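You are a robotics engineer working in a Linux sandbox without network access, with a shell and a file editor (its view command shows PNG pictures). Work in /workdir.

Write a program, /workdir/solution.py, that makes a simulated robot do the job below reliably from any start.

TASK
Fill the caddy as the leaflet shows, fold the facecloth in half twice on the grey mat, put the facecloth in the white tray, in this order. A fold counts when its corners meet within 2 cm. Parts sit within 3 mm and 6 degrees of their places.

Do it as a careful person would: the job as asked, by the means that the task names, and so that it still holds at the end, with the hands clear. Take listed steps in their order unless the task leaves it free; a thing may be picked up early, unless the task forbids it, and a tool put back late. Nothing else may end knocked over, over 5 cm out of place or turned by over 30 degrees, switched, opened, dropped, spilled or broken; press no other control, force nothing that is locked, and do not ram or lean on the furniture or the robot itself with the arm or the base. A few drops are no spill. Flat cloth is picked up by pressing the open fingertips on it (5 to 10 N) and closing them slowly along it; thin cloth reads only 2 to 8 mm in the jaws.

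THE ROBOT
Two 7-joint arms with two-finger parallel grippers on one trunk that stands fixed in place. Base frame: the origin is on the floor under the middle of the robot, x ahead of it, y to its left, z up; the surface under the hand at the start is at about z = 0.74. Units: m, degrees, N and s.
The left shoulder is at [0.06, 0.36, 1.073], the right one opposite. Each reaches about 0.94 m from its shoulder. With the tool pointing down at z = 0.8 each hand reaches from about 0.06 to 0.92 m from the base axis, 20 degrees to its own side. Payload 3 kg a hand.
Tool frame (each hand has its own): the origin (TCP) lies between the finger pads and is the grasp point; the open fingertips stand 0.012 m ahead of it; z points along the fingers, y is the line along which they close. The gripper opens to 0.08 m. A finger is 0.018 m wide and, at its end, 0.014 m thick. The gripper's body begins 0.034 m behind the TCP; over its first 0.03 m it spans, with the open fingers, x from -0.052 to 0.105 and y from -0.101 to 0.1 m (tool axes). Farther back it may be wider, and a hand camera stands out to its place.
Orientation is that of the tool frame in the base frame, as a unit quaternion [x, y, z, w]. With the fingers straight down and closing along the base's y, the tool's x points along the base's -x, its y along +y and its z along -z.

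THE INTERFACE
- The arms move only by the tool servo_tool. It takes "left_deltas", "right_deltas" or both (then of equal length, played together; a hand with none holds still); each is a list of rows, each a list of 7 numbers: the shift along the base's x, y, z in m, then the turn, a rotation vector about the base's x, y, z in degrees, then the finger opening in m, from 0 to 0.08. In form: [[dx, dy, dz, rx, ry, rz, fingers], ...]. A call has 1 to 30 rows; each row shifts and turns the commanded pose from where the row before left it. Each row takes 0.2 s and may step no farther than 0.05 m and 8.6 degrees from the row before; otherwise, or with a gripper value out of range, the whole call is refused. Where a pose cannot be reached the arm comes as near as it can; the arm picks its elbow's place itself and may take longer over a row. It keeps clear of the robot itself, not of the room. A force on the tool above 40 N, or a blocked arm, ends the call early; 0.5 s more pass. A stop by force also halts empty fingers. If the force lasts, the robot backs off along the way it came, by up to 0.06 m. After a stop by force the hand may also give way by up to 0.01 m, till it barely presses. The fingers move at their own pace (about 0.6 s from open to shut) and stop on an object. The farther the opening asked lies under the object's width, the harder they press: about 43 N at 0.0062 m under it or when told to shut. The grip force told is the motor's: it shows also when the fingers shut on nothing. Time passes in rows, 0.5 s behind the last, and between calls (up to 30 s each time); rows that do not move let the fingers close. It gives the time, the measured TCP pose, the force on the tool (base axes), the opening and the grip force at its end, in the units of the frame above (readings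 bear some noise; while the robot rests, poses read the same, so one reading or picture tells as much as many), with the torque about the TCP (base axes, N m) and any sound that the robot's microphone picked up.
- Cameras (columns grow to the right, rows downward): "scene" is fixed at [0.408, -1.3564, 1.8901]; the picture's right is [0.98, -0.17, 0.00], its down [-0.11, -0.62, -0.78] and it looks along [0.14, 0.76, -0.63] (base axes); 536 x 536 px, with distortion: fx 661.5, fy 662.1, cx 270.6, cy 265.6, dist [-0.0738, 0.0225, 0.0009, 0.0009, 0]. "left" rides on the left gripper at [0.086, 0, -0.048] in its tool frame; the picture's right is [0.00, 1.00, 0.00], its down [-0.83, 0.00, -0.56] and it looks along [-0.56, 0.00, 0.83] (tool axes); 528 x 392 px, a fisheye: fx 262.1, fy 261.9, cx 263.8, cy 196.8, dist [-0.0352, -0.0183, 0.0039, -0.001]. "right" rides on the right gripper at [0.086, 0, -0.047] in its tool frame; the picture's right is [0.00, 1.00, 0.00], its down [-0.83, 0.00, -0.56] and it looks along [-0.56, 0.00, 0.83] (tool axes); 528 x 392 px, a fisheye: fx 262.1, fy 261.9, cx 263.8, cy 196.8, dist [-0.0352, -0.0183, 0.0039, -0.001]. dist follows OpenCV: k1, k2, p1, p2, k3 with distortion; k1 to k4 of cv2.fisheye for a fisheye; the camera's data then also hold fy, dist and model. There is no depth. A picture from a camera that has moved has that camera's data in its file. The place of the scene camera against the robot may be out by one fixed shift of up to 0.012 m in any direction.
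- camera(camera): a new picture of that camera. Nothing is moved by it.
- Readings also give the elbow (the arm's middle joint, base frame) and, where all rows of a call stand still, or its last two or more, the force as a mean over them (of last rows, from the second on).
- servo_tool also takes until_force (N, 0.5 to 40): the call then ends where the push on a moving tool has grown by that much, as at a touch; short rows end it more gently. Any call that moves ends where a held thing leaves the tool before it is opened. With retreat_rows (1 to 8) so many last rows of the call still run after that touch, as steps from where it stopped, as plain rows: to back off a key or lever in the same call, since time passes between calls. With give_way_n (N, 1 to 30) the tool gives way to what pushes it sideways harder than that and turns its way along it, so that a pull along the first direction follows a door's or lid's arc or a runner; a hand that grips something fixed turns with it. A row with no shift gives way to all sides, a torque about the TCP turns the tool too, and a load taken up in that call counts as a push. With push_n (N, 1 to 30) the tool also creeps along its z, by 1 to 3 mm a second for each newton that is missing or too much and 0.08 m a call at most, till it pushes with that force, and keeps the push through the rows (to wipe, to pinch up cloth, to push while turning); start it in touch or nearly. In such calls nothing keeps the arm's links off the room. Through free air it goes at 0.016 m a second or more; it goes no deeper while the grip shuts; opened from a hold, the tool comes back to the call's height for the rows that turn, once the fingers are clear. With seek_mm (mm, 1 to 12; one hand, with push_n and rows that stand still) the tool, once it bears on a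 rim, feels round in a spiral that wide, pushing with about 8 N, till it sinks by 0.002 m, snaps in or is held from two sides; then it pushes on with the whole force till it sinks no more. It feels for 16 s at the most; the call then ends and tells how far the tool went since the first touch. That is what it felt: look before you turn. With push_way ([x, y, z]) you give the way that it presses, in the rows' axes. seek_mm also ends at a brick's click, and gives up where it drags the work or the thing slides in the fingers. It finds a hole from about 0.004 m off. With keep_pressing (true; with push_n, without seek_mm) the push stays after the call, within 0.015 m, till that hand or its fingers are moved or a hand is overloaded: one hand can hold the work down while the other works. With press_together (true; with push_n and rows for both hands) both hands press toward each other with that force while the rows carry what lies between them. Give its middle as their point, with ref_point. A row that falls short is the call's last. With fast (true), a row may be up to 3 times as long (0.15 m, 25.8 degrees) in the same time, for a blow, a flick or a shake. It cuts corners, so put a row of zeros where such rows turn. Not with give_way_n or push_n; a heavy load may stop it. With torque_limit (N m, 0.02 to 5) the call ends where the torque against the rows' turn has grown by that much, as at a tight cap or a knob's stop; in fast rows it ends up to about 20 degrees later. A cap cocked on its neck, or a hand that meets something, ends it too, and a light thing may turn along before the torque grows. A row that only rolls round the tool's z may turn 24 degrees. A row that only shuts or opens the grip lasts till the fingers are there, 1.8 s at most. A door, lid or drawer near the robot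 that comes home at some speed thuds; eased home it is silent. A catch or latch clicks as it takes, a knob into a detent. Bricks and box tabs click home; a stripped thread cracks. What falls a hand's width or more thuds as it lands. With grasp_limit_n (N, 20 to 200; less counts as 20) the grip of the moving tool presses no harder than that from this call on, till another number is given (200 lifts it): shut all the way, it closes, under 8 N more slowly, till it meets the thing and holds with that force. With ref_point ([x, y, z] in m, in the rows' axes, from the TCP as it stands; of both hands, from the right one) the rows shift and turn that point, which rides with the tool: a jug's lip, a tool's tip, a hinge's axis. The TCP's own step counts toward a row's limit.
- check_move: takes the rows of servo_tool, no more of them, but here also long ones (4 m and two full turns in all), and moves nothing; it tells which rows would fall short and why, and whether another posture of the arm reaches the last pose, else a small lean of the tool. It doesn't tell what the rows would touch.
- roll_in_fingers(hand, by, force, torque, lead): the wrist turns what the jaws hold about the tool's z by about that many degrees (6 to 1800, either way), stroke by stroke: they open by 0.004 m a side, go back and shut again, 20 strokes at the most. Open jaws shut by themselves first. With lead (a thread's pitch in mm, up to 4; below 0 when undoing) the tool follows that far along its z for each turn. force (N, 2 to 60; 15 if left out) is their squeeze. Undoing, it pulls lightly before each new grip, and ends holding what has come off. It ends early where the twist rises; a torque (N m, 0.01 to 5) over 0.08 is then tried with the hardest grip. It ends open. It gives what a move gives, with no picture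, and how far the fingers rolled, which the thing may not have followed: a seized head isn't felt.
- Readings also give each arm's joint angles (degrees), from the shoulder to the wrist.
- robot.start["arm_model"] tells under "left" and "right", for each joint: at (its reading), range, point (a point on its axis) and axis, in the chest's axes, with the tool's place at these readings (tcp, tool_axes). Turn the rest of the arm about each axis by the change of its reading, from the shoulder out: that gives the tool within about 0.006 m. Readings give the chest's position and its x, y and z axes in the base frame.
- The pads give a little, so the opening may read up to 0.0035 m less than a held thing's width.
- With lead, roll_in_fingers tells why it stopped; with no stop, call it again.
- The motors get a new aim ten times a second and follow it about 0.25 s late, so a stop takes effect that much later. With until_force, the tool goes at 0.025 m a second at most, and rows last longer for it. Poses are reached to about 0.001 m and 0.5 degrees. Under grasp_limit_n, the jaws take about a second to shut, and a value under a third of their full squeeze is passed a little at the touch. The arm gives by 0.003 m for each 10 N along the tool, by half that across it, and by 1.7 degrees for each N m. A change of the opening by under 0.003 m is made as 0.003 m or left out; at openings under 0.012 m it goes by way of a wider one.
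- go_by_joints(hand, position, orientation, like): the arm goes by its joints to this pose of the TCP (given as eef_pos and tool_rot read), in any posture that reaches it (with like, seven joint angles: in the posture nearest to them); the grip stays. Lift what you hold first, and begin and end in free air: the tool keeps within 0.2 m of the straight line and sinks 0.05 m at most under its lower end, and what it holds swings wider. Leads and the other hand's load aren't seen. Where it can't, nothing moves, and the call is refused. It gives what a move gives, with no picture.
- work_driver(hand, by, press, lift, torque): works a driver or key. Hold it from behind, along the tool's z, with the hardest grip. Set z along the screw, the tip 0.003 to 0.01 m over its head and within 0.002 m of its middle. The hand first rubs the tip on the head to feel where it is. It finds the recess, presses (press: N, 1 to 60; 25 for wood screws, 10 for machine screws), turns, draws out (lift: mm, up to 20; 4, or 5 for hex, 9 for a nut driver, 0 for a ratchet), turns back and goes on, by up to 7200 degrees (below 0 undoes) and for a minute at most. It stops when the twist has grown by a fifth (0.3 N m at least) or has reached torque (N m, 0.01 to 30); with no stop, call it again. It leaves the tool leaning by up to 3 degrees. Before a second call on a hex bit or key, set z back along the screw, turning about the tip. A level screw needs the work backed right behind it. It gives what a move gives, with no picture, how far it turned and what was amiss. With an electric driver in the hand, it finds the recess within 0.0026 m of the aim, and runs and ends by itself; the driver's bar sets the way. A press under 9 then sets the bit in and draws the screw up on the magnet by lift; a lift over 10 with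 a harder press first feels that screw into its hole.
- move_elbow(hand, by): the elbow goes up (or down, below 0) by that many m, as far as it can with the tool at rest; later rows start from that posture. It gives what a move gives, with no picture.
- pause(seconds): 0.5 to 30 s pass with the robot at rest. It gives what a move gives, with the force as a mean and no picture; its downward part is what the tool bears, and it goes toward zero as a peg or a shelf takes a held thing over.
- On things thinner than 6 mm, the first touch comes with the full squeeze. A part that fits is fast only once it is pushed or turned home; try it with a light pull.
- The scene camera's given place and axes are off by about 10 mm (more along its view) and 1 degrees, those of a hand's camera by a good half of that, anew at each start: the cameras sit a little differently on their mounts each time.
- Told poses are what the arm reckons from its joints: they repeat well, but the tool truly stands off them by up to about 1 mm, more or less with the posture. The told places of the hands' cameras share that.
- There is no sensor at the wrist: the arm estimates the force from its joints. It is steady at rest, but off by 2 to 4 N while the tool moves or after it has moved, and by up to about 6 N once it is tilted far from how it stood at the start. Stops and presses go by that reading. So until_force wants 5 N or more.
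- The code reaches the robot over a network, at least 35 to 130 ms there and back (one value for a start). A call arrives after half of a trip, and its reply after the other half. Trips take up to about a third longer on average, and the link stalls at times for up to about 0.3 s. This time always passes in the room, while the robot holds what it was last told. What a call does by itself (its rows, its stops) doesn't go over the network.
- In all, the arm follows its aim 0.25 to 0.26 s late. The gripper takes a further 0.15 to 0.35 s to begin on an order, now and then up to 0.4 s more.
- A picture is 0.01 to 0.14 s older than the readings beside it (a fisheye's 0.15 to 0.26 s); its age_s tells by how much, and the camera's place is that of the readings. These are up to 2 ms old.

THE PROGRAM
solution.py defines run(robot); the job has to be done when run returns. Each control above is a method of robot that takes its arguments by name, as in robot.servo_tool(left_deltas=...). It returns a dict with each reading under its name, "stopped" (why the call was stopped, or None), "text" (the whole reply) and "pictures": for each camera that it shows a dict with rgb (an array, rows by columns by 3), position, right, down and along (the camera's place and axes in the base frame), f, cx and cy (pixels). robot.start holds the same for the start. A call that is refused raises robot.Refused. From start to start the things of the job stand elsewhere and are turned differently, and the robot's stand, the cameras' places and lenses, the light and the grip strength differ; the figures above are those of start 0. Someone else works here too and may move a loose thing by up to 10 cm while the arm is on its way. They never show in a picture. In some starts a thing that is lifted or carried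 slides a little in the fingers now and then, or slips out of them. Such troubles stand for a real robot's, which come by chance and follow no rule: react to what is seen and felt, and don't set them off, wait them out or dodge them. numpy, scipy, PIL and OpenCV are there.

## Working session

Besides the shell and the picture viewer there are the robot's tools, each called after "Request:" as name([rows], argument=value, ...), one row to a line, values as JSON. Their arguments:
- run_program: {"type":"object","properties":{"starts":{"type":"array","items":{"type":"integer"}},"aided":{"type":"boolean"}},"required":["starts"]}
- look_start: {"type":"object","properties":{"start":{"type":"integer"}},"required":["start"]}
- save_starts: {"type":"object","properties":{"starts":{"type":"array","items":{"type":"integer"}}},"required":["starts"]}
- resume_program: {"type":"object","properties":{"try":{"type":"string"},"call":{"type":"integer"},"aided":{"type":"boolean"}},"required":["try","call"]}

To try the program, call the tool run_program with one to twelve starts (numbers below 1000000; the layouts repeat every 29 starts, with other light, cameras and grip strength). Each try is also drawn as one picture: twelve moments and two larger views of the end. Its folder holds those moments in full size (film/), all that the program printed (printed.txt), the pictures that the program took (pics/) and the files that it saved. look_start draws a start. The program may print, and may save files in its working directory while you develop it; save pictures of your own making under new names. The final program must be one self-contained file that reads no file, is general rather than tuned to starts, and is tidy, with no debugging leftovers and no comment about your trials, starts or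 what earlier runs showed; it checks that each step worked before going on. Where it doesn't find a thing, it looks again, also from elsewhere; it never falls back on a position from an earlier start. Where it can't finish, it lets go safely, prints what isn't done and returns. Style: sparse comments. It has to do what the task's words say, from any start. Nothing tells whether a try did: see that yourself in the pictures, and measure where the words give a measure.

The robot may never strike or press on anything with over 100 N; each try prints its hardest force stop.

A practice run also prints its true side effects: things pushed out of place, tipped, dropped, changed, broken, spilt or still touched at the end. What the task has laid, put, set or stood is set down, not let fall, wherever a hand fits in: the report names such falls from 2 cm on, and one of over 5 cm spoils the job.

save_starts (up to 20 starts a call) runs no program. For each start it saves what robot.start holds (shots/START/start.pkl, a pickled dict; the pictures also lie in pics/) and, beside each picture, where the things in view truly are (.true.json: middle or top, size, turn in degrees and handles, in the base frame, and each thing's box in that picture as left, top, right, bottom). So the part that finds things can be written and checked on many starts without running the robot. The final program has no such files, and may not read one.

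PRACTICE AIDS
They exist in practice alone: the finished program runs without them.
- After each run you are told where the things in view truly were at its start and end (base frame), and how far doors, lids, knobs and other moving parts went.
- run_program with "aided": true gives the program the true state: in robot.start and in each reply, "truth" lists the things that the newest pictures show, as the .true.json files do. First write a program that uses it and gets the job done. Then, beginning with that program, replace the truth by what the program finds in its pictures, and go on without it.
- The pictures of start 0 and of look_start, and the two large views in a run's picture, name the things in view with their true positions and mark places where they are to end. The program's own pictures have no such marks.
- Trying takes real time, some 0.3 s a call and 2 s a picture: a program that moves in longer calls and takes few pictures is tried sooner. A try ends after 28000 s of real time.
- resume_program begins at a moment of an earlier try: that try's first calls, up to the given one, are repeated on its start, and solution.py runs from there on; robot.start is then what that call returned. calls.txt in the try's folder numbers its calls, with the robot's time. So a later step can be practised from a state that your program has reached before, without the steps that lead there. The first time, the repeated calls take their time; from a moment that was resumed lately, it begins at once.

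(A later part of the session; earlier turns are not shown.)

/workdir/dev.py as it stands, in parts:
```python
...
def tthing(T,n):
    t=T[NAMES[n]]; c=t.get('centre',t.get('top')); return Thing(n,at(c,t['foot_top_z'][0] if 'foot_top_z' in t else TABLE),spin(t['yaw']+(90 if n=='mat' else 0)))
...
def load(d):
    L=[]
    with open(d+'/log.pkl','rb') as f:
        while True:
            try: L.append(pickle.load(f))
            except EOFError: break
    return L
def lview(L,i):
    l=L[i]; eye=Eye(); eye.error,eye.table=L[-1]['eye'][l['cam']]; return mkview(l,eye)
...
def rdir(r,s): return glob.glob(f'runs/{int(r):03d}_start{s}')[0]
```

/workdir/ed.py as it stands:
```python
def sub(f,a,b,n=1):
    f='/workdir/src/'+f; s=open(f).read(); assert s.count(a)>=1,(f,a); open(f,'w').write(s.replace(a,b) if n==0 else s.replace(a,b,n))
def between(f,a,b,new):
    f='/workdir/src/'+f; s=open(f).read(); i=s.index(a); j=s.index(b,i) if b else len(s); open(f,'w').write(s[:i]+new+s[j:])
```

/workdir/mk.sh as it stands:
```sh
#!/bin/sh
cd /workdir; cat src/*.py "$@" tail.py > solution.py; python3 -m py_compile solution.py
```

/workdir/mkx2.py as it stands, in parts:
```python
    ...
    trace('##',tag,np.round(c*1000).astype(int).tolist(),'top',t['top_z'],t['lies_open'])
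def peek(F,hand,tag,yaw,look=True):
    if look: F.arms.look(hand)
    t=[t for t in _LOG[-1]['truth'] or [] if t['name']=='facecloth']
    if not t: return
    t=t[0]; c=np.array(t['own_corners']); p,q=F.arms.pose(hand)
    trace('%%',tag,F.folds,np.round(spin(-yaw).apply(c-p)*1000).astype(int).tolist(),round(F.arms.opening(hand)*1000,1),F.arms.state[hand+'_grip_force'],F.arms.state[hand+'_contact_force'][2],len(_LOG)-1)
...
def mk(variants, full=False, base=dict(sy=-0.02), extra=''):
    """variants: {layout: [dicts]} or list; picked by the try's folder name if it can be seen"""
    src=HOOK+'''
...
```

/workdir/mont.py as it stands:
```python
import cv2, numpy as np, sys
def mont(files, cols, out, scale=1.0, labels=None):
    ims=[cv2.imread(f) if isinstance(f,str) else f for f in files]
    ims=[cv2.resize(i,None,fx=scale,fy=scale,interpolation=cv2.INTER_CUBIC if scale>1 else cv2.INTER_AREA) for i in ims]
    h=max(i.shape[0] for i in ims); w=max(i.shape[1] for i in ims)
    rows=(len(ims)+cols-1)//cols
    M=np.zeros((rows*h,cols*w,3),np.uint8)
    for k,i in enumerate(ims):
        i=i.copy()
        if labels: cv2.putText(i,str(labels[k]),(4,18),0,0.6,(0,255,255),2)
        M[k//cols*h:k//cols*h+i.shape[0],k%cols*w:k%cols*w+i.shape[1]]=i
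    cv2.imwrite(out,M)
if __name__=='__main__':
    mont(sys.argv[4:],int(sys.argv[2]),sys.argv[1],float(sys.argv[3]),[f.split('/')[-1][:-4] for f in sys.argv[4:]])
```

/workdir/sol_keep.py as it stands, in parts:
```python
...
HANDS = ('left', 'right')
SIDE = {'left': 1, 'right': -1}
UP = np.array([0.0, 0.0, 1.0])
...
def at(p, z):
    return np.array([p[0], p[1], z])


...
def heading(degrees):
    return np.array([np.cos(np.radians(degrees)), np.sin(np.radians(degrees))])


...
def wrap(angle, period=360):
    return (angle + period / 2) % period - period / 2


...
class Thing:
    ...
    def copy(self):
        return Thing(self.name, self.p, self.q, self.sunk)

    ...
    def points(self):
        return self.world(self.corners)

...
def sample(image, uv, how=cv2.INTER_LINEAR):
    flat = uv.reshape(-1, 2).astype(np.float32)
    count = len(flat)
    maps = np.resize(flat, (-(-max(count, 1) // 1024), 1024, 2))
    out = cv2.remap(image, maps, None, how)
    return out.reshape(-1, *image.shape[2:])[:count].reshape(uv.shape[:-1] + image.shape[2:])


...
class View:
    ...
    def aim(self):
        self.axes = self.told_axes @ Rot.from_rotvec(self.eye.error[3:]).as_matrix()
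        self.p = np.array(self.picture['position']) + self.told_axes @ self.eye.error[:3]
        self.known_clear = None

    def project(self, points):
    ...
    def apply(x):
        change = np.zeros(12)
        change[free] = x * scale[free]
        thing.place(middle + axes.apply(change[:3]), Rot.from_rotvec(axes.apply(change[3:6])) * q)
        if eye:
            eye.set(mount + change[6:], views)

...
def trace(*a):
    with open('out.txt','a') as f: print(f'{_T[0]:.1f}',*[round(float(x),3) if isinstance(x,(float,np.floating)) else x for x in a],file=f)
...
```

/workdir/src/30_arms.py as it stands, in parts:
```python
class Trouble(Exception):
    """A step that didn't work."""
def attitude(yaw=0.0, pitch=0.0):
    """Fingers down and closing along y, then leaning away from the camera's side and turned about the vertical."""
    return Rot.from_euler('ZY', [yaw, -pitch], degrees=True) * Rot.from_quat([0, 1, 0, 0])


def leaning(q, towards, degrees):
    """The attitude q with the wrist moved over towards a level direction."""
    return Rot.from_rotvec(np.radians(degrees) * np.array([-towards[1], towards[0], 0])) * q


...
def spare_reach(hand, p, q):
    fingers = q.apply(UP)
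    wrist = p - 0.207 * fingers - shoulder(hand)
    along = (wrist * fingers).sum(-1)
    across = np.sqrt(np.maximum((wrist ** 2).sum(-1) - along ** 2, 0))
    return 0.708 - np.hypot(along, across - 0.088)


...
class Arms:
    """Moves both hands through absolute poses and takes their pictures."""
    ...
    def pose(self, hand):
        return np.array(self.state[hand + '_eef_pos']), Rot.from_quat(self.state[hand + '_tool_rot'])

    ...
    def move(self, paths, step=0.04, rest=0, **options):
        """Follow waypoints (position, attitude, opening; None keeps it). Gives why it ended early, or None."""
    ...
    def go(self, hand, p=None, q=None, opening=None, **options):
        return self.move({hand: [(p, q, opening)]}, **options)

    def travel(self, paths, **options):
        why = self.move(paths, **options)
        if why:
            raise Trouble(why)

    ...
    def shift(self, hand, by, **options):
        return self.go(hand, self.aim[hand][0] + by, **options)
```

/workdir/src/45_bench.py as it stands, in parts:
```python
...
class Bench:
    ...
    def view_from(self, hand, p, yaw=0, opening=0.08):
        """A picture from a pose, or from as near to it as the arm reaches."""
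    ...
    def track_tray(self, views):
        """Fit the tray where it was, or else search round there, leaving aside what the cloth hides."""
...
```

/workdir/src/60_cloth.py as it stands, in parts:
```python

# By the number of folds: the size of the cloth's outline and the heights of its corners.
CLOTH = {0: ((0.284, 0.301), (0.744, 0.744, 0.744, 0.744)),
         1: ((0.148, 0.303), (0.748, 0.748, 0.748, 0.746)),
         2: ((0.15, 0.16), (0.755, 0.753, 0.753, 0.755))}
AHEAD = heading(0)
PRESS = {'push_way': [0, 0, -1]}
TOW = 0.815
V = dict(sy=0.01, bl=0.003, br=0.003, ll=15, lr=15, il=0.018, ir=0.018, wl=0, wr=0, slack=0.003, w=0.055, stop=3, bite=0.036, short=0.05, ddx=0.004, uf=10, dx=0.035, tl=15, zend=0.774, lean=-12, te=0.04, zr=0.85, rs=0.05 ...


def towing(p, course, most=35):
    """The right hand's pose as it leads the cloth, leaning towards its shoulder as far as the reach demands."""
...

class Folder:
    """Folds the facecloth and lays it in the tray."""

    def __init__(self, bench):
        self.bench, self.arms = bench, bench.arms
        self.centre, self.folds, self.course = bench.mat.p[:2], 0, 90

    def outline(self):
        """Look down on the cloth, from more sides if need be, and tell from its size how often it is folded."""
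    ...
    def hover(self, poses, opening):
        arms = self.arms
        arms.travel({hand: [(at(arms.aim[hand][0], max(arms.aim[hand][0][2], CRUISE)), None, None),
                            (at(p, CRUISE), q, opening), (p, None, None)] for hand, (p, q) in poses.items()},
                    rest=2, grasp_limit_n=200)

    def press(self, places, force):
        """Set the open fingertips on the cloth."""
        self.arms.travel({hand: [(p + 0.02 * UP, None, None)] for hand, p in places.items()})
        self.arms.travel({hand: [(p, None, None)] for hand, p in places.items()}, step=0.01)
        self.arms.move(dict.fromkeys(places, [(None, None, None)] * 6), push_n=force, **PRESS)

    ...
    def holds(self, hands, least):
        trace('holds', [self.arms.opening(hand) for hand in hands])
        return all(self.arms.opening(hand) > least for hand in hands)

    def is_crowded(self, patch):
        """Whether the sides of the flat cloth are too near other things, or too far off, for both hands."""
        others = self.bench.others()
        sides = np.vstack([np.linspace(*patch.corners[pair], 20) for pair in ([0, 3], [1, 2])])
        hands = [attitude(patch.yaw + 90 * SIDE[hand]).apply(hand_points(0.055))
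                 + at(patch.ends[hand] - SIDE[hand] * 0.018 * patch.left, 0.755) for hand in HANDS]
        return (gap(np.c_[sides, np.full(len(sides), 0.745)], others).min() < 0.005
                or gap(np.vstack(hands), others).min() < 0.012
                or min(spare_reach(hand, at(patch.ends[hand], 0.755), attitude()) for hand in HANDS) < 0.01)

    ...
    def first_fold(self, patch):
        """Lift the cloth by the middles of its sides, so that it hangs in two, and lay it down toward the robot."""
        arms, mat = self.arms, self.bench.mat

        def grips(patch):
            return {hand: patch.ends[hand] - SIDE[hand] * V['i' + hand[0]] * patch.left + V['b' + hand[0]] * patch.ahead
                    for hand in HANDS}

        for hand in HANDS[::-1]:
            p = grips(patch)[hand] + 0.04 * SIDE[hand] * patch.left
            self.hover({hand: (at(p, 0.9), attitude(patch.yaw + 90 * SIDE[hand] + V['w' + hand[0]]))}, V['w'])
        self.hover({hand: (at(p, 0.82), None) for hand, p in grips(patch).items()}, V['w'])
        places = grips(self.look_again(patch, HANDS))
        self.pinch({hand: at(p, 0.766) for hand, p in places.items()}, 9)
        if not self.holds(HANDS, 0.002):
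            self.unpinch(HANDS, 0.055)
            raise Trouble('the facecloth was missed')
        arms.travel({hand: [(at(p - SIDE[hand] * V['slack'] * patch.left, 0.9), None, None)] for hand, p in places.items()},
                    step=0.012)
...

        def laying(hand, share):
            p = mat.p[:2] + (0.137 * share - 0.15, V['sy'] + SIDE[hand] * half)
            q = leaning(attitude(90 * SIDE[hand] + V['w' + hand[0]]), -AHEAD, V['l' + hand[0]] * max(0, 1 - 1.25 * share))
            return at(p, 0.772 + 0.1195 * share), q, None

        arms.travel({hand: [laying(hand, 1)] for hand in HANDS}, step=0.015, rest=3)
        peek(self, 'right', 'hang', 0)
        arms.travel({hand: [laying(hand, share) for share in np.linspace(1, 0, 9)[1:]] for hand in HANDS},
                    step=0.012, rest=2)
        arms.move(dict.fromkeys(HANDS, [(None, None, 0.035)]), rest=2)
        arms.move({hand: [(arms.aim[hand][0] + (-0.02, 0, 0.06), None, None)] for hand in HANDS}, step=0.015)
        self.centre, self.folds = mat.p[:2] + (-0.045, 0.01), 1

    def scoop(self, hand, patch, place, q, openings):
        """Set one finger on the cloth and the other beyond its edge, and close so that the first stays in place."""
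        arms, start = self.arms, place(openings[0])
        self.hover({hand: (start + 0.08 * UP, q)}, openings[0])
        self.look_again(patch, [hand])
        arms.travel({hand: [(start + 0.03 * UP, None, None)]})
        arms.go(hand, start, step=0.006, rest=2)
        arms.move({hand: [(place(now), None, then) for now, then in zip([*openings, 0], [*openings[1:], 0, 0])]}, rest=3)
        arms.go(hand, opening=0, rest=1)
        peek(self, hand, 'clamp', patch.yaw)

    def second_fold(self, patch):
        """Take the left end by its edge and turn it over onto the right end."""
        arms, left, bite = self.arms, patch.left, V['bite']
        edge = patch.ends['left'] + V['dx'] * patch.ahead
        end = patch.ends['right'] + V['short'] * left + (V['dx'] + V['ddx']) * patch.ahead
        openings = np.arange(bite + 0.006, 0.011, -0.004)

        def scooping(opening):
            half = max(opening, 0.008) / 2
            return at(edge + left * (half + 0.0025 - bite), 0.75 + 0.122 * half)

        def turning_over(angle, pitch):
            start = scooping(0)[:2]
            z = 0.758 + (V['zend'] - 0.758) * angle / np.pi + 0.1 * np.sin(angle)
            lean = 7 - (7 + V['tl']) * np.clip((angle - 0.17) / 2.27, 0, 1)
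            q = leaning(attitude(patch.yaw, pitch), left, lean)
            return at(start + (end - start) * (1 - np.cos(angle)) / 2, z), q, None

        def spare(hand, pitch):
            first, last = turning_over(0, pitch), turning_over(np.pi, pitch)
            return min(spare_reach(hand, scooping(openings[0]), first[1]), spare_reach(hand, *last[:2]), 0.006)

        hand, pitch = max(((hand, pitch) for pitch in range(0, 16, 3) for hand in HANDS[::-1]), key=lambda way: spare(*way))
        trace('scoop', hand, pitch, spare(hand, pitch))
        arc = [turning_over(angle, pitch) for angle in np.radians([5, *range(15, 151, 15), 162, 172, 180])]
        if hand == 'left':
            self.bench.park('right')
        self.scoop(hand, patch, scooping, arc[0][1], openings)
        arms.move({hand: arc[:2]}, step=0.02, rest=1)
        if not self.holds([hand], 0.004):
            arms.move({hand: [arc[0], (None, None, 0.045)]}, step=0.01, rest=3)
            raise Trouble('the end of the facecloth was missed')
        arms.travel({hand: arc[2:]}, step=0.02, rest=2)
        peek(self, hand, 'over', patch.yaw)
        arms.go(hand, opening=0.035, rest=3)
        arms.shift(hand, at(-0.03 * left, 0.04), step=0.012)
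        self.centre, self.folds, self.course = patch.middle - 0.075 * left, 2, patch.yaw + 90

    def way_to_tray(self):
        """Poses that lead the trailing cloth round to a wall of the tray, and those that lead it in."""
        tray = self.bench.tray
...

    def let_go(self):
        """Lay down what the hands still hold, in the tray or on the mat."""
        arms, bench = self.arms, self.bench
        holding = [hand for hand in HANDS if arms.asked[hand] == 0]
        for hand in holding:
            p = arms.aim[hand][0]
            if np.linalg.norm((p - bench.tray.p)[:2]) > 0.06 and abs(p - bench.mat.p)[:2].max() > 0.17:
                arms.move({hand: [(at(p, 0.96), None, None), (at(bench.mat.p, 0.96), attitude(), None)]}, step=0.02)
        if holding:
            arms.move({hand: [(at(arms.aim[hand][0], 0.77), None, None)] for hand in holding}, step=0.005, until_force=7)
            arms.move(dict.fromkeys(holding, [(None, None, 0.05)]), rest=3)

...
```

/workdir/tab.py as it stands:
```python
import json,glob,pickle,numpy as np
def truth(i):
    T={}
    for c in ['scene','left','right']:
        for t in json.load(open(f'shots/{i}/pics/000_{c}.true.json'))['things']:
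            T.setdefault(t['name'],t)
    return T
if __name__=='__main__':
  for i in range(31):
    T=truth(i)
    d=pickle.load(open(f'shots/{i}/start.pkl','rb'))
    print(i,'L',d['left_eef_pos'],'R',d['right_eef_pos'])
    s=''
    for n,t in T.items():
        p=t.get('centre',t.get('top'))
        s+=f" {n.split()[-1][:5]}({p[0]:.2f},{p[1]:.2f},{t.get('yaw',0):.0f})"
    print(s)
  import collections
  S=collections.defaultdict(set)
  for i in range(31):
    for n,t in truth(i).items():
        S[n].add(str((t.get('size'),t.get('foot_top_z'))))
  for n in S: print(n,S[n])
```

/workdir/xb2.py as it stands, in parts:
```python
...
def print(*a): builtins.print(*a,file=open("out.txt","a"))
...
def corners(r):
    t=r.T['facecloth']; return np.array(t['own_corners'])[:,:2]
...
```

View /workdir/start0/pics/000_scene.png

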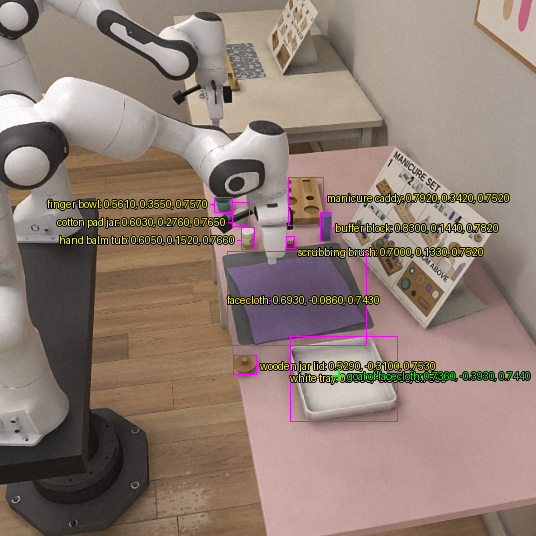

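```bash
cd /workdir; cat > t41.py <<'E'
from dev import *
import glob
for d in sorted(glob.glob('runs/083_*'))+sorted(glob.glob('runs/063_*')):
    L=load(d); i=[k for k,x in enumerate(L) if x['tag']=='outline'][-1]; l=L[i]; v=lview(L,i); m=l['things']['mat'][0]
    o=[]
    for y in np.arange(-0.3,0.21,0.1):
        xs=np.arange(m[0]-0.26,m[0]-0.172,0.0005); P=np.c_[xs,0*xs+y,0*xs+0.74]; uv=v.project(P)
        s=sample(v.share['pink'],uv); c=sample(v.clear,uv,cv2.INTER_NEAREST)
        k=np.argmax(np.cumsum((s-0.5)[::-1])); o.append(round((xs[::-1][k]-m[0])*1000) if c.all() else None)
    print(d[-8:],np.round(m[:2],3),o,np.round(v.p,2))
E
python3 t41.py; python3 - <<'E'
import json,glob
f=sorted(glob.glob('/workdir/shots/0/*true.json')+glob.glob('/workdir/shots/0/pics/*true.json'))
print(f)
t=json.load(open(f[-1]))
print([x['name'] for x in (t if isinstance(t,list) else t['things'])])
E
```

```text
start235 [ 0.69 -0.11] [None, None, None, None, None, None] [ 0.51 -0.2   0.98]
start237 [0.69 0.04] [None, None, None, None, -185, None] [ 0.51 -0.06  0.97]
start239 [ 0.7  -0.16] [None, None, None, None, None, None] [ 0.51 -0.26  0.97]
start241 [ 0.7  -0.06] [-188, None, None, -186, None, None] [ 0.49 -0.17  0.98]
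start248 [ 0.69 -0.06] [None, None, None, None, None, None] [ 0.51 -0.15  0.97]
start251 [ 0.7  -0.16] [None, None, -186, None, None, None] [ 0.51 -0.25  0.98]
start256 [ 0.69 -0.11] [None, None, None, None, None, None] [ 0.5  -0.21  0.98]
start257 [ 0.69 -0.11] [None, None, None, None, None, None] [ 0.5  -0.21  0.98]
start259 [0.7  0.04] [None, -184, None, None, -185, None] [ 0.5  -0.05  0.98]
start260 [ 0.69 -0.06] [None, None, None, None, None, None] [ 0.5  -0.16  0.98]
_start13 [ 0.69 -0.06] [None, None, None, None, None, None] [ 0.67 -0.27  0.97]
_start17 [ 0.75 -0.01] [None, None, None, None, None, None] [ 0.57 -0.09  0.98]
3_start2 [ 0.7  -0.01] [None, None, None, None, None, None] [ 0.63 -0.34  0.97]
_start24 [ 0.69 -0.11] [None, None, None, None, None, None] [ 0.6  -0.4   0.98]
_start33 [ 0.74 -0.06] [None, None, None, None, None, None] [ 0.57 -0.13  0.98]
_start49 [0.75 0.04] [None, None, None, None, None, None] [ 0.57 -0.04  0.98]
['/workdir/shots/0/pics/000_left.true.json', '/workdir/shots/0/pics/000_right.true.json', '/workdir/shots/0/pics/000_scene.true.json']
['manicure caddy', 'hand mist bottle', 'cotton pad jar', 'buffer block', 'hand balm tub', 'finger bowl', 'cuticle oil dropper', 'scrubbing brush', 'wooden jar lid', 'facecloth', 'grey mat', 'tray', 'white tray']
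```

```bash
cd /workdir; cat > t42.py <<'E'
from dev import *
import glob
ims=[];lab=[]
for d in [rdir(83,237),rdir(83,241),rdir(63,17),rdir(63,33),rdir(63,49),rdir(83,239)]:
    L=load(d); i=[k for k,x in enumerate(L) if x['tag']=='survey_right'][0]; l=L[i]; v=lview(L,i); m=L[-1]['things']['mat'][0]
    X,Y=np.meshgrid(np.arange(0.95,0.40,-0.002),np.arange(0.2,-0.6,-0.002),indexing='ij')
    im=sample(v.rgb,v.project(np.stack([X,Y,0*X+0.74],-1))).astype(np.uint8)[...,::-1].copy()
    for dx in (-0.17,-0.2):
        r=int((0.95-m[0]-dx)/0.002); im[r,::6]=(0,255,0)
    ims.append(im); lab.append(d[-6:])
mont(ims,3,'v/m.png',1.0,lab)
E
python3 t42.py
```

```text
(no output)
```

View /workdir/v/m.png

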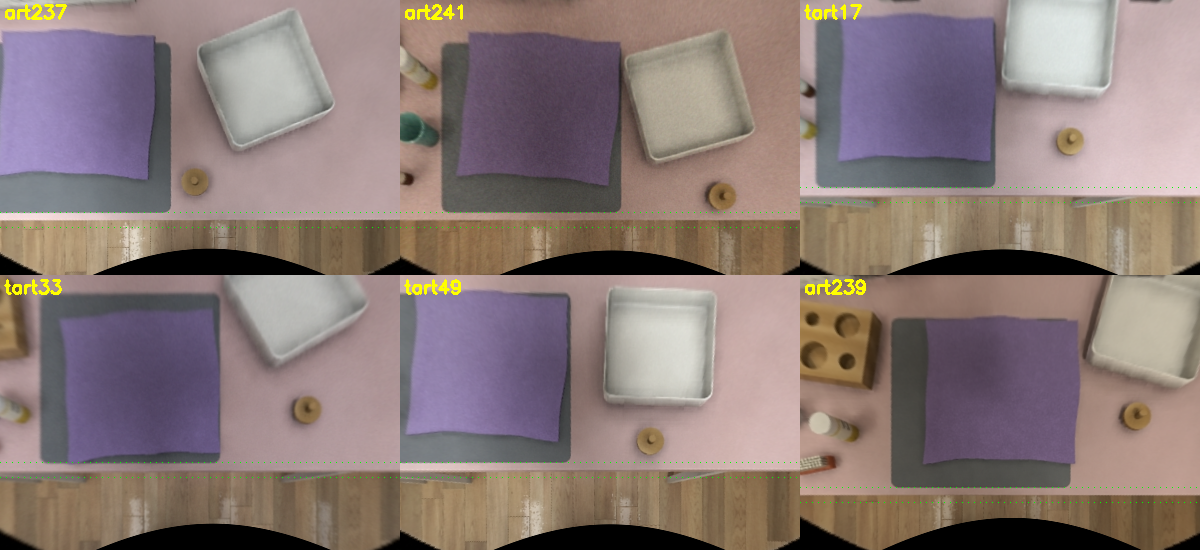

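```bash
cd /workdir; cat > xr.py <<'E'


def run(robot):
    arms=Arms(robot)
    for j in robot.start['arm_model']['right']['joints'] if 'joints' in robot.start['arm_model']['right'] else []: trace(j)
    trace(robot.start['arm_model']['right'])
    for y in (-0.08,0.13):
      for yaw in (90,-90):
        for az in (0,30):
          for lean in (55,70,85):
            arms.aim['right']=arms.pose('right')
            q0=attitude(yaw+az); q=leaning(q0,-heading(az),lean)
            rows=arms.rows({'right':[((0.5,y,0.95),q0,None),((0.45,y,0.9),q,None),((0.45,y,0.75),None,None),((0.495,y,0.75),None,None)]},0.05,0)['right']
            # merge rows in pairs to stay within 30
            R=[]
            for i in range(0,len(rows),2):
                g=np.array(rows[i:i+2]); r=Rot.identity()
                for x in g: r=Rot.from_rotvec(x[3:6],degrees=True)*r
                R.append([*g[:,:3].sum(0),*r.as_rotvec(degrees=True),0.08])
            a=robot.check_move(right_deltas=R)
            trace(y,yaw,az,lean,len(R),a['text'][:330].replace('\n',' '))
E
./mk.sh xr.py
```

```text
(no output)
```

Request:
run_program(starts=[261], aided=true)

```text
start 261: the program ran to its end; ended at 1 s after 24 calls; force stops 0; side effects: none; picture: runs/084_start261/film.png
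truly, at the start (base frame, m): manicure caddy middle [0.792, 0.342, 0.752], turned 83.0 degrees; hand mist bottle middle [0.736, 0.498, 0.783], turned 88.0 degrees; cotton pad jar middle [0.603, 0.276, 0.765], turned -163.0 degrees; buffer block middle [0.83, 0.144, 0.782], turned -1.0 degrees; hand balm tub middle [0.605, 0.152, 0.766], turned -49.0 degrees; finger bowl middle [0.561, 0.355, 0.757], turned -81.0 degrees; cuticle oil dropper middle [0.676, 0.507, 0.775], turned 61.0 degrees; scrubbing brush middle [0.7, 0.133, 0.752], turned 173.0 degrees; wooden jar lid middle [0.529, -0.31, 0.753], turned 125.0 degrees; facecloth middle [0.693, -0.086, 0.743], its own corners [[0.53, 0.054, 0.743], [0.563, -0.246, 0.743], [0.845, -0.221, 0.743], [0.813, 0.078, 0.744]], 100% lying open; grey mat top [0.695, -0.06, 0.74], turned -90.0 degrees; tray top [0.736, -0.393, 0.744], turned -90.0 degrees; white tray middle [0.736, -0.393, 0.755], turned -90.0 degrees; manicure leaflet middle [1.023, -0.044, 0.873], turned -76.0 degrees
truly, at the end (base frame, m): manicure caddy middle [0.792, 0.342, 0.752], turned 83.0 degrees; hand mist bottle middle [0.736, 0.498, 0.783], turned 88.0 degrees; cotton pad jar middle [0.603, 0.276, 0.765], turned -163.0 degrees; buffer block middle [0.83, 0.144, 0.782], turned -1.0 degrees; hand balm tub middle [0.605, 0.152, 0.766], turned -49.0 degrees; finger bowl middle [0.561, 0.355, 0.757], turned -81.0 degrees; cuticle oil dropper middle [0.676, 0.507, 0.775], turned 61.0 degrees; scrubbing brush middle [0.7, 0.133, 0.752], turned 173.0 degrees; wooden jar lid middle [0.529, -0.31, 0.753], turned 125.0 degrees; facecloth middle [0.693, -0.086, 0.743], its own corners [[0.53, 0.054, 0.743], [0.563, -0.246, 0.743], [0.845, -0.221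, 0.743], [0.813, 0.078, 0.744]], 100% lying open; grey mat top [0.695, -0.06, 0.74], turned -90.0 degrees; tray top [0.736, -0.393, 0.744], turned -90.0 degrees; white tray middle [0.736, -0.393, 0.755], turned -90.0 degrees; manicure leaflet middle [1.023, -0.044, 0.873], turned -76.0 degrees
```

```bash
cd /workdir; cut -c1-900 runs/084_start261/out.txt | head -1; tail -n +2 runs/084_start261/out.txt | cut -c1-300
```

```text
0.0 {'at': [18.06, 14.77, 4.92, 108.39, -1.42, 57.02, 23.68], 'range': [[-164.0, 164.0], [-99.0, 99.0], [-164.0, 164.0], [6.0, 174.0], [-164.0, 164.0], [-33.0, 179.0], [-209.0, 119.0]], 'point': [[0.06, -0.36, 0.0], [0.06, -0.36, 0.0], [0.1366, -0.335, 0.3056], [0.21, -0.3036, 0.2846], [0.5468, -0.1586, 0.144], [0.5468, -0.1586, 0.144], [0.6272, -0.1233, 0.0368]], 'axis': [[0.0, 0.0, 1.0], [-0.3101, 0.9507, 0.0], [0.2424, 0.0791, 0.9669], [-0.3878, 0.9215, 0.0219], [0.7674, 0.3359, -0.5461], [-0.4003, 0.9164, 0.0011], [-0.0024, 0.0002, -1.0]], 'slides': [False, False, False, False, False, False, False], 'tcp': [0.6269, -0.1233, -0.0632], 'tool_axes': [[-1.0, 0.0014, 0.0024], [0.0014, 1.0, 0.0002], [-0.0024, 0.0002, -1.0]]}
0.0 -0.08 90 0 55 13 every row is in reach
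0.0 -0.08 90 0 70 14 every row is in reach
0.0 -0.08 90 0 85 15 every row is in reach
0.0 -0.08 90 30 55 15 right hand would fall short: row 14, 15 (row 14: joint 5 at its end (1 is at the shoulder); short by 0.076 m and 0.0 degrees; no clear posture reaches the last pose from here; it does with the tool turned by [7.0, -13.0, 0.0] degrees about the base axes)
0.0 -0.08 90 30 70 16 right hand would fall short: row 14, 15, 16 (row 14: joint 5 at its end (1 is at the shoulder); short by 0.054 m and 6.0 degrees; another posture of the arm reaches the last pose)
0.0 -0.08 90 30 85 17 right hand would fall short: row 14, 15, 16, 17 (row 14: joint 5 at its end (1 is at the shoulder); short by 0.012 m and 14.0 degrees; another posture of the arm reaches the last pose)
0.0 -0.08 -90 0 55 12 every row is in reach
0.0 -0.08 -90 0 70 13 right hand would fall short: row 11, 12, 13 (row 11: the arm would meet the robot's body; short by 0.006 m and 6.0 degrees; another posture of the arm reaches the last pose)
0.0 -0.08 -90 0 85 14 right hand would fall short: row 11, 12, 13, 14 (row 11: the arm would meet the robot's body; short by 0.003 m and 4.0 degrees; another posture of the arm reaches the last pose)
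0.0 -0.08 -90 30 55 10 right hand would fall short: row 9, 10 (row 9: the arm would meet the robot's body; short by 0.038 m and 0.0 degrees; no clear posture reaches the last pose from here; it does with the tool turned by [-8.0, 13.0, 0.0] degrees about the base axes)
0.0 -0.08 -90 30 70 11 right hand would fall short: row 9, 10, 11 (row 9: joint 5 at its end (1 is at the shoulder); short by 0.008 m and 8.0 degrees; another posture of the arm reaches the last pose)
0.0 -0.08 -90 30 85 12 right hand would fall short: row 9, 10, 11, 12 (row 9: joint 5 at its end (1 is at the shoulder); short by 0.007 m and 8.0 degrees; another posture of the arm reaches the last pose)
0.0 0.13 90 0 55 13 every row is in reach
0.0 0.13 90 0 70 14 every row is in reach
0.0 0.13 90 0 85 15 every row is in reach
0.0 0.13 90 30 55 15 every row is in reach
0.0 0.13 90 30 70 16 every row is in reach
0.0 0.13 90 30 85 17 every row is in reach
0.0 0.13 -90 0 55 12 right hand would fall short: row 10, 11, 12 (row 10: the arm would meet the robot's body; short by 0.004 m and 3.0 degrees; another posture of the arm reaches the last pose)
0.0 0.13 -90 0 70 13 right hand would fall short: row 11, 12, 13 (row 11: the arm would meet the robot's body; short by 0.016 m and 16.0 degrees; another posture of the arm reaches the last pose)
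0.0 0.13 -90 0 85 14 right hand would fall short: row 11, 12, 13, 14 (row 11: the arm would meet the robot's body; short by 0.013 m and 15.0 degrees; another posture of the arm reaches the last pose)
0.0 0.13 -90 30 55 10 every row is in reach
0.0 0.13 -90 30 70 11 right hand would fall short: row 9, 10, 11 (row 9: the arm would meet the robot's body; short by 0.004 m and 3.0 degrees; another posture of the arm reaches the last pose)
0.0 0.13 -90 30 85 12 right hand would fall short: row 10, 11, 12 (row 10: the arm would meet the robot's body; short by 0.014 m and 16.0 degrees; another posture of the arm reaches the last pose)
```

```bash
cd /workdir; cat ed.py; cat > e1.py <<'E'
from ed import *
f='src/60_cloth.py'
between(f,"# By the number of folds","class Folder:",'''# By the number of folds: the size of the cloth's outline and the heights of its corners.
CLOTH = {0: ((0.284, 0.301), (0.744, 0.744, 0.744, 0.744)),
         1: ((0.148, 0.303), (0.748, 0.746, 0.748, 0.748)),
         2: ((0.15, 0.16), (0.753, 0.755, 0.755, 0.753))}
AHEAD = heading(0)
PRESS = {'push_way': [0, 0, -1]}
V = dict(sy=0.0, bl=-0.003, br=-0.003, il=0.018, ir=0.018, slack=0.003, w=0.055, stop=3, bite=0.036, short=0.05, ddx=0.004, uf=10, dx=0.018, tw=0, tl=15, zend=0.774,
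         over=0.035, cl=80, cy=0.0, g=200, u1=0.04, u0=-0.05, z1=0.895, z0=0.785, l1=80, l0=30, ro=0.05, sf=8)


''')
between(f,"        def laying(hand, share):","    def scoop(",'''        def laying(hand, share):
            p = mat.p[:2] + (-0.005 - 0.137 * share, V['sy'] + SIDE[hand] * half)
            return at(p, 0.772 + 0.1195 * share), attitude(90 * SIDE[hand]), None

        arms.travel({hand: [laying(hand, 1)] for hand in HANDS}, step=0.015, rest=3)
        peek(self, 'right', 'hang', 0)
        arms.travel({hand: [laying(hand, share) for share in np.linspace(1, 0, 9)[1:]] for hand in HANDS},
                    step=0.012, rest=2)
        arms.move(dict.fromkeys(HANDS, [(None, None, 0.035)]), rest=2)
        arms.move({hand: [(arms.aim[hand][0] + (0.02, 0, 0.06), None, None)] for hand in HANDS}, step=0.015)
        self.centre, self.folds = mat.p[:2] + (-0.045, 0.0), 1

''')
sub(f,"attitude(patch.yaw + 90 * SIDE[hand] + V['w' + hand[0]])","attitude(patch.yaw + 90 * SIDE[hand])")
sub(f,"and lay it down toward the robot","and lay it down away from the robot")
between(f,"    def second_fold(","    def let_go(",'''    def second_fold(self, patch):
        """Take the right end by its edge and turn it over onto the left end."""
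        arms, right, bite = self.arms, -patch.left, V['bite']
        edge = patch.ends['right'] - V['dx'] * patch.ahead
        end = patch.ends['left'] + V['short'] * right - (V['dx'] + V['ddx']) * patch.ahead
        openings = np.arange(bite + 0.006, 0.011, -0.004)

        def scooping(opening):
            half = max(opening, 0.008) / 2
            return at(edge + right * (half + 0.0025 - bite), 0.75 + 0.122 * half)

        def turning_over(angle, pitch):
            start = scooping(0)[:2]
            z = 0.758 + (V['zend'] - 0.758) * angle / np.pi + 0.1 * np.sin(angle)
            lean = 7 - (7 + V['tl']) * np.clip((angle - 0.17) / 2.27, 0, 1)
            twist = V['tw'] * np.sin(np.pi * np.clip((angle - 0.26) / 2.88, 0, 1))
            q = leaning(attitude(patch.yaw + twist, pitch), right, lean)
            return at(start + (end - start) * (1 - np.cos(angle)) / 2, z), q, None

        pitch = next((pitch for pitch in range(0, 16, 3) if spare_reach('right', *turning_over(np.pi, pitch)[:2]) > 0.005), 15)
        arc = [turning_over(angle, pitch) for angle in np.radians([5, *range(15, 151, 15), 162, 172, 180])]
        self.scoop('right', patch, scooping, arc[0][1], openings)
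        arms.move({'right': arc[:2]}, step=0.02, rest=1)
        if not self.holds(['right'], 0.004):
            arms.move({'right': [arc[0], (None, None, 0.045)]}, step=0.01, rest=3)
            raise Trouble('the end of the facecloth was missed')
        arms.travel({'right': arc[2:]}, step=0.02, rest=2)
        peek(self, 'right', 'over', patch.yaw)
        arms.go('right', opening=0.035, rest=3)
        arms.shift('right', at(-0.03 * right, 0.04), step=0.012)
        self.centre, self.folds = patch.middle - 0.075 * right, 2

    def into_tray(self, patch):
        """Slide the cloth part way over the table's edge, take all layers by their faces and lay it in the tray."""
        arms, bench = self.arms, self.bench
        bench.track_tray([bench.view_from('right', at(bench.tray.p + (-0.06, 0.03, 0), 0.95))])
        brink = bench.mat.p[0] - 0.185
        near = patch.corners[:2].mean(0)
        start = near + 0.065 * patch.ahead
        end = np.array([brink - V['over'] + 0.065, start[1]])
        self.hover({'right': (at(start, 0.85), attitude(patch.yaw))}, 0.07)
        self.press({'right': at(start, 0.781)}, V['sf'])
        arms.go('right', at(end, arms.aim['right'][0][2]), attitude(0), step=0.005, push_n=V['sf'], **PRESS)
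        arms.shift('right', 0.07 * UP, step=0.015)
        self.centre = end + (0.01, 0)
        patch = self.outline()
        y = patch.corners[:2, 1].mean() + V['cy']
        q = leaning(attitude(90), -AHEAD, V['cl'])
        grip = np.array([brink - 0.015, y, 0.75])
        arms.travel({'right': [((brink, y, 0.95), attitude(90), 0.08), ((brink - 0.06, y, 0.9), q, None),
                               ((brink - 0.06, y, 0.748), None, None)]})
        peek(self, 'right', 'pre', 90)
        arms.travel({'right': [(grip, None, None)]}, step=0.015)
        arms.move({'right': [(None, None, opening) for opening in np.linspace(0.07, 0.02, 6)]}, rest=1)
        arms.move({'right': [(None, None, 0)]}, rest=4, grasp_limit_n=V['g'])
        peek(self, 'right', 'clamp', 90)
        snap(self)
        if not self.holds(['right'], 0.006):
            raise Trouble('not all layers of the facecloth were caught')
        tray = bench.tray
        yaw = wrap(tray.yaw, 90)
        along = heading(yaw)

        def laying(share):
            z = V['z0'] + (V['z1'] - V['z0']) * share
            lean = min(V['l1'], max(lean for lean in range(V['l0'], 91) if lean == V['l0'] or z + 0.034 * heading(lean)[0] - 0.102 * heading(lean)[1] > 0.772))
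            p = tray.p[:2] + along * (V['u0'] + (V['u1'] - V['u0']) * share) + V['cy'] * heading(yaw + 90)
            return at(p, z), leaning(attitude(yaw + 90), -along, lean), None

        top, q, _ = laying(1)
        arms.travel({'right': [(grip + (0.02, 0, 0.06), None, None), (grip + (0.08, 0, 0.2), None, None)]}, step=0.012, rest=2)
        peek(self, 'right', 'hung', 90)
        snap(self)
        arms.travel({'right': [(at(top, 0.95), q, None)]}, step=0.02, rest=3)
        self.centre = tray.p[:2]
        arms.travel({'right': [laying(share) for share in np.linspace(1, 0.5, 5)]}, step=0.01)
        peek(self, 'right', 'half', yaw + 90)
        snap(self)
        arms.travel({'right': [laying(share) for share in np.linspace(0.5, 0, 5)[1:]]}, step=0.01, rest=1)
        peek(self, 'right', 'laid', yaw + 90)
        snap(self)
        arms.move({'right': [(None, None, opening) for opening in np.linspace(0.02, V['ro'], 4)]}, rest=2)
        snap(self)
        arms.shift('right', -0.06 * arms.aim['right'][1].apply(UP), step=0.01)
        arms.go('right', at(arms.aim['right'][0], 0.93), attitude(yaw + 90))

''')
E
python3 e1.py; python3 - <<'E'
import re
s=open('/workdir/mkx2.py').read()
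s=s.replace("def peek(F,","def snap(F):\n    if V.get('snap'): F.arms.robot.r.camera(camera='scene')\ndef peek(F,")
open('/workdir/mkx2.py','w').write(s)
E
grep -n "towing\|self.course\|TOW" src/*.py; python3 -c "
from mkx2 import *
mk({264:dict(),266:dict(dx=0.01),268:dict(dx=0.025),270:dict(cy=0.03),277:dict(g=20),280:dict(tw=20)},base=dict(sy=-0.02,snap=1))"
```

```text
def sub(f,a,b,n=1):
    f='/workdir/src/'+f; s=open(f).read(); assert s.count(a)>=1,(f,a); open(f,'w').write(s.replace(a,b) if n==0 else s.replace(a,b,n))
def between(f,a,b,new):
    f='/workdir/src/'+f; s=open(f).read(); i=s.index(a); j=s.index(b,i) if b else len(s); open(f,'w').write(s[:i]+new+s[j:])
src/60_cloth.py:9:TOW = 0.815
src/60_cloth.py:13:def towing(p, course, most=35):
src/60_cloth.py:25:        self.centre, self.folds, self.course = bench.mat.p[:2], 0, 90
src/60_cloth.py:197:        self.centre, self.folds, self.course = patch.middle - 0.075 * left, 2, patch.yaw + 90
src/60_cloth.py:204:            course, along, poses = self.course, heading(final), []
src/60_cloth.py:206:            lacking = -spare_reach('right', *towing(at(centre + V['te'] * along, 0.77), final, 0)[:2])
src/60_cloth.py:210:                poses.append(towing(at(cloth + 0.042 * heading(course), TOW), course))
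src/60_cloth.py:217:            inside = [towing(at(centre + (V['te'] - short) * along, z), final)
src/60_cloth.py:228:        self.course += wrap(patch.yaw - self.course, 90)
src/60_cloth.py:229:        ahead = heading(self.course)
src/60_cloth.py:231:        edge = edge + V['sx'] * heading(self.course - 90)
src/60_cloth.py:237:        self.scoop('right', patch, scooping, leaning(attitude(self.course + 90), ahead, 14), np.arange(V['sb'] + 0.013, 0.02, -0.004))
src/60_cloth.py:248:                self.course = yaw_of('right', arms.aim['right'][1]) - 90
src/60_cloth.py:254:        peek(self, 'right', 'entry', self.course - 90, False)
src/60_cloth.py:258:        arms.shift('right', at(0.005 * heading(self.course), 0.05), step=0.01)Traceback (most recent call last):
  File "/workdir/e1.py", line 3, in <module>
    between(f,"# By the number of folds","class Folder:",'''# By the number of folds: the size of the cloth's outline and the heights of its corners.
    ~~~~~~~^^^^^^^^^^^^^^^^^^^^^^^^^^^^^^^^^^^^^^^^^^^^^^^^^^^^^^^^^^^^^^^^^^^^^^^^^^^^^^^^^^^^^^^^^^^^^^^^^^^^^^^^^^^^^^^^^^^^^^^^^^^^^^^^^^^^^^^^^^
    CLOTH = {0: ((0.284, 0.301), (0.744, 0.744, 0.744, 0.744)),
    ^^^^^^^^^^^^^^^^^^^^^^^^^^^^^^^^^^^^^^^^^^^^^^^^^^^^^^^^^^^
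    ...<7 lines>...
    
    
    ''')
    ^^^^
  File "/workdir/ed.py", line 4, in between
    f='/workdir/src/'+f; s=open(f).read(); i=s.index(a); j=s.index(b,i) if b else len(s); open(f,'w').write(s[:i]+new+s[j:])
                           ~~~~^^^
FileNotFoundError: [Errno 2] No such file or directory: '/workdir/src/src/60_cloth.py'
```

```bash
cd /workdir; sed -i "s#f='src/60_cloth.py'#f='60_cloth.py'#" e1.py; python3 e1.py; sed -i 's/self.centre, self.folds, self.course = bench.mat.p\[:2\], 0, 90/self.centre, self.folds = bench.mat.p[:2], 0/' src/60_cloth.py; grep -n "towing\|self.course\|TOW" src/*.py; python3 -c "
from mkx2 import *
mk({264:dict(),266:dict(dx=0.01),268:dict(dx=0.025),270:dict(cy=0.03),277:dict(g=20),280:dict(tw=20)},base=dict(sy=-0.02,snap=1))"; cat > t43.py <<'E'
from dev import *
for k in range(29):
    T=truth0(k); c=tthing(T,'caddy'); m=T['grey mat']['top']; P=c.points()-m; t=T['tray']
    print(k,np.round(m[:2],3),'caddy min y',round(P[:,1].min(),3),'x',round(P[P[:,1].argmin(),0],3),'tray',t['top'][:2],wrap(t['yaw'],90), 'cloth',np.round(np.array(T['facecloth']['own_corners'])[:,:2].mean(0)-m[:2],3))
E
python3 t43.py
```

```text
0 [ 0.69 -0.06] caddy min y 0.277 x 0.15 tray [0.736, -0.393] 0.0 cloth [-0.01 -0.02]
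1 [ 0.69 -0.06] caddy min y 0.229 x 0.154 tray [0.704, -0.372] 0.0 cloth [ 0.02 -0.02]
2 [ 0.69 -0.01] caddy min y 0.287 x 0.084 tray [0.72, -0.344] 2.0 cloth [-0.   -0.01]
3 [ 0.69 -0.11] caddy min y 0.197 x 0.136 tray [0.822, -0.437] 11.0 cloth [0.04 0.01]
4 [ 0.74 -0.06] caddy min y 0.198 x 0.043 tray [0.892, -0.377] 30.0 cloth [-0.02 -0.02]
5 [0.69 0.04] caddy min y 0.203 x 0.066 tray [0.77, -0.32] 22.0 cloth [0.04 0.01]
6 [ 0.69 -0.06] caddy min y 0.182 x 0.067 tray [0.763, -0.36] -2.0 cloth [ 0.02 -0.02]
7 [ 0.69 -0.16] caddy min y 0.196 x 0.156 tray [0.84, -0.488] -16.0 cloth [ 0.02 -0.04]
8 [0.74 0.04] caddy min y 0.186 x 0.065 tray [0.823, -0.294] -17.0 cloth [-0.03  0.01]
9 [ 0.69 -0.06] caddy min y 0.268 x 0.195 tray [0.739, -0.363] 16.0 cloth [ 0.03 -0.02]
10 [ 0.69 -0.06] caddy min y 0.166 x 0.033 tray [0.761, -0.406] -7.0 cloth [ 0.03 -0.02]
11 [0.69 0.04] caddy min y 0.209 x 0.035 tray [0.811, -0.295] -34.0 cloth [0.02 0.01]
12 [ 0.69 -0.06] caddy min y 0.184 x 0.158 tray [0.782, -0.425] 6.0 cloth [ 0.01 -0.03]
13 [ 0.69 -0.06] caddy min y 0.211 x 0.061 tray [0.712, -0.355] -10.0 cloth [ 0.02 -0.05]
14 [ 0.69 -0.16] caddy min y 0.214 x 0.186 tray [0.832, -0.497] -6.0 cloth [ 0.01 -0.02]
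15 [ 0.69 -0.06] caddy min y 0.24 x 0.153 tray [0.795, -0.416] -13.0 cloth [0.02 0.  ]
16 [ 0.69 -0.06] caddy min y 0.161 x -0.006 tray [0.788, -0.383] 18.0 cloth [ 0.01 -0.02]
17 [ 0.74 -0.01] caddy min y 0.229 x 0.029 tray [0.857, -0.311] -5.0 cloth [ 0.02 -0.02]
18 [ 0.69 -0.16] caddy min y 0.192 x 0.032 tray [0.729, -0.461] -7.0 cloth [ 0.03 -0.01]
19 [ 0.69 -0.16] caddy min y 0.189 x 0.165 tray [0.792, -0.474] -12.0 cloth [0.01 0.01]
20 [0.74 0.04] caddy min y 0.212 x 0.166 tray [0.787, -0.31] -3.0 cloth [ 0.02 -0.02]
21 [ 0.69 -0.01] caddy min y 0.203 x 0.159 tray [0.741, -0.296] 1.0 cloth [0.01 0.02]
22 [ 0.69 -0.06] caddy min y 0.216 x 0.158 tray [0.832, -0.376] -37.0 cloth [-0.03  0.  ]
23 [0.69 0.04] caddy min y 0.222 x 0.158 tray [0.809, -0.289] -28.0 cloth [ 0.03 -0.03]
24 [ 0.69 -0.11] caddy min y 0.249 x 0.037 tray [0.709, -0.396] 0.0 cloth [ 0.02 -0.02]
25 [ 0.69 -0.11] caddy min y 0.317 x 0.134 tray [0.731, -0.43] 13.0 cloth [-0.03 -0.01]
26 [ 0.69 -0.01] caddy min y 0.176 x 0.047 tray [0.817, -0.364] 19.0 cloth [0.03 0.01]
27 [0.69 0.04] caddy min y 0.165 x 0.144 tray [0.816, -0.249] 1.0 cloth [-0.  0.]
28 [ 0.69 -0.06] caddy min y 0.282 x 0.167 tray [0.788, -0.41] 25.0 cloth [0.01 0.01]
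```

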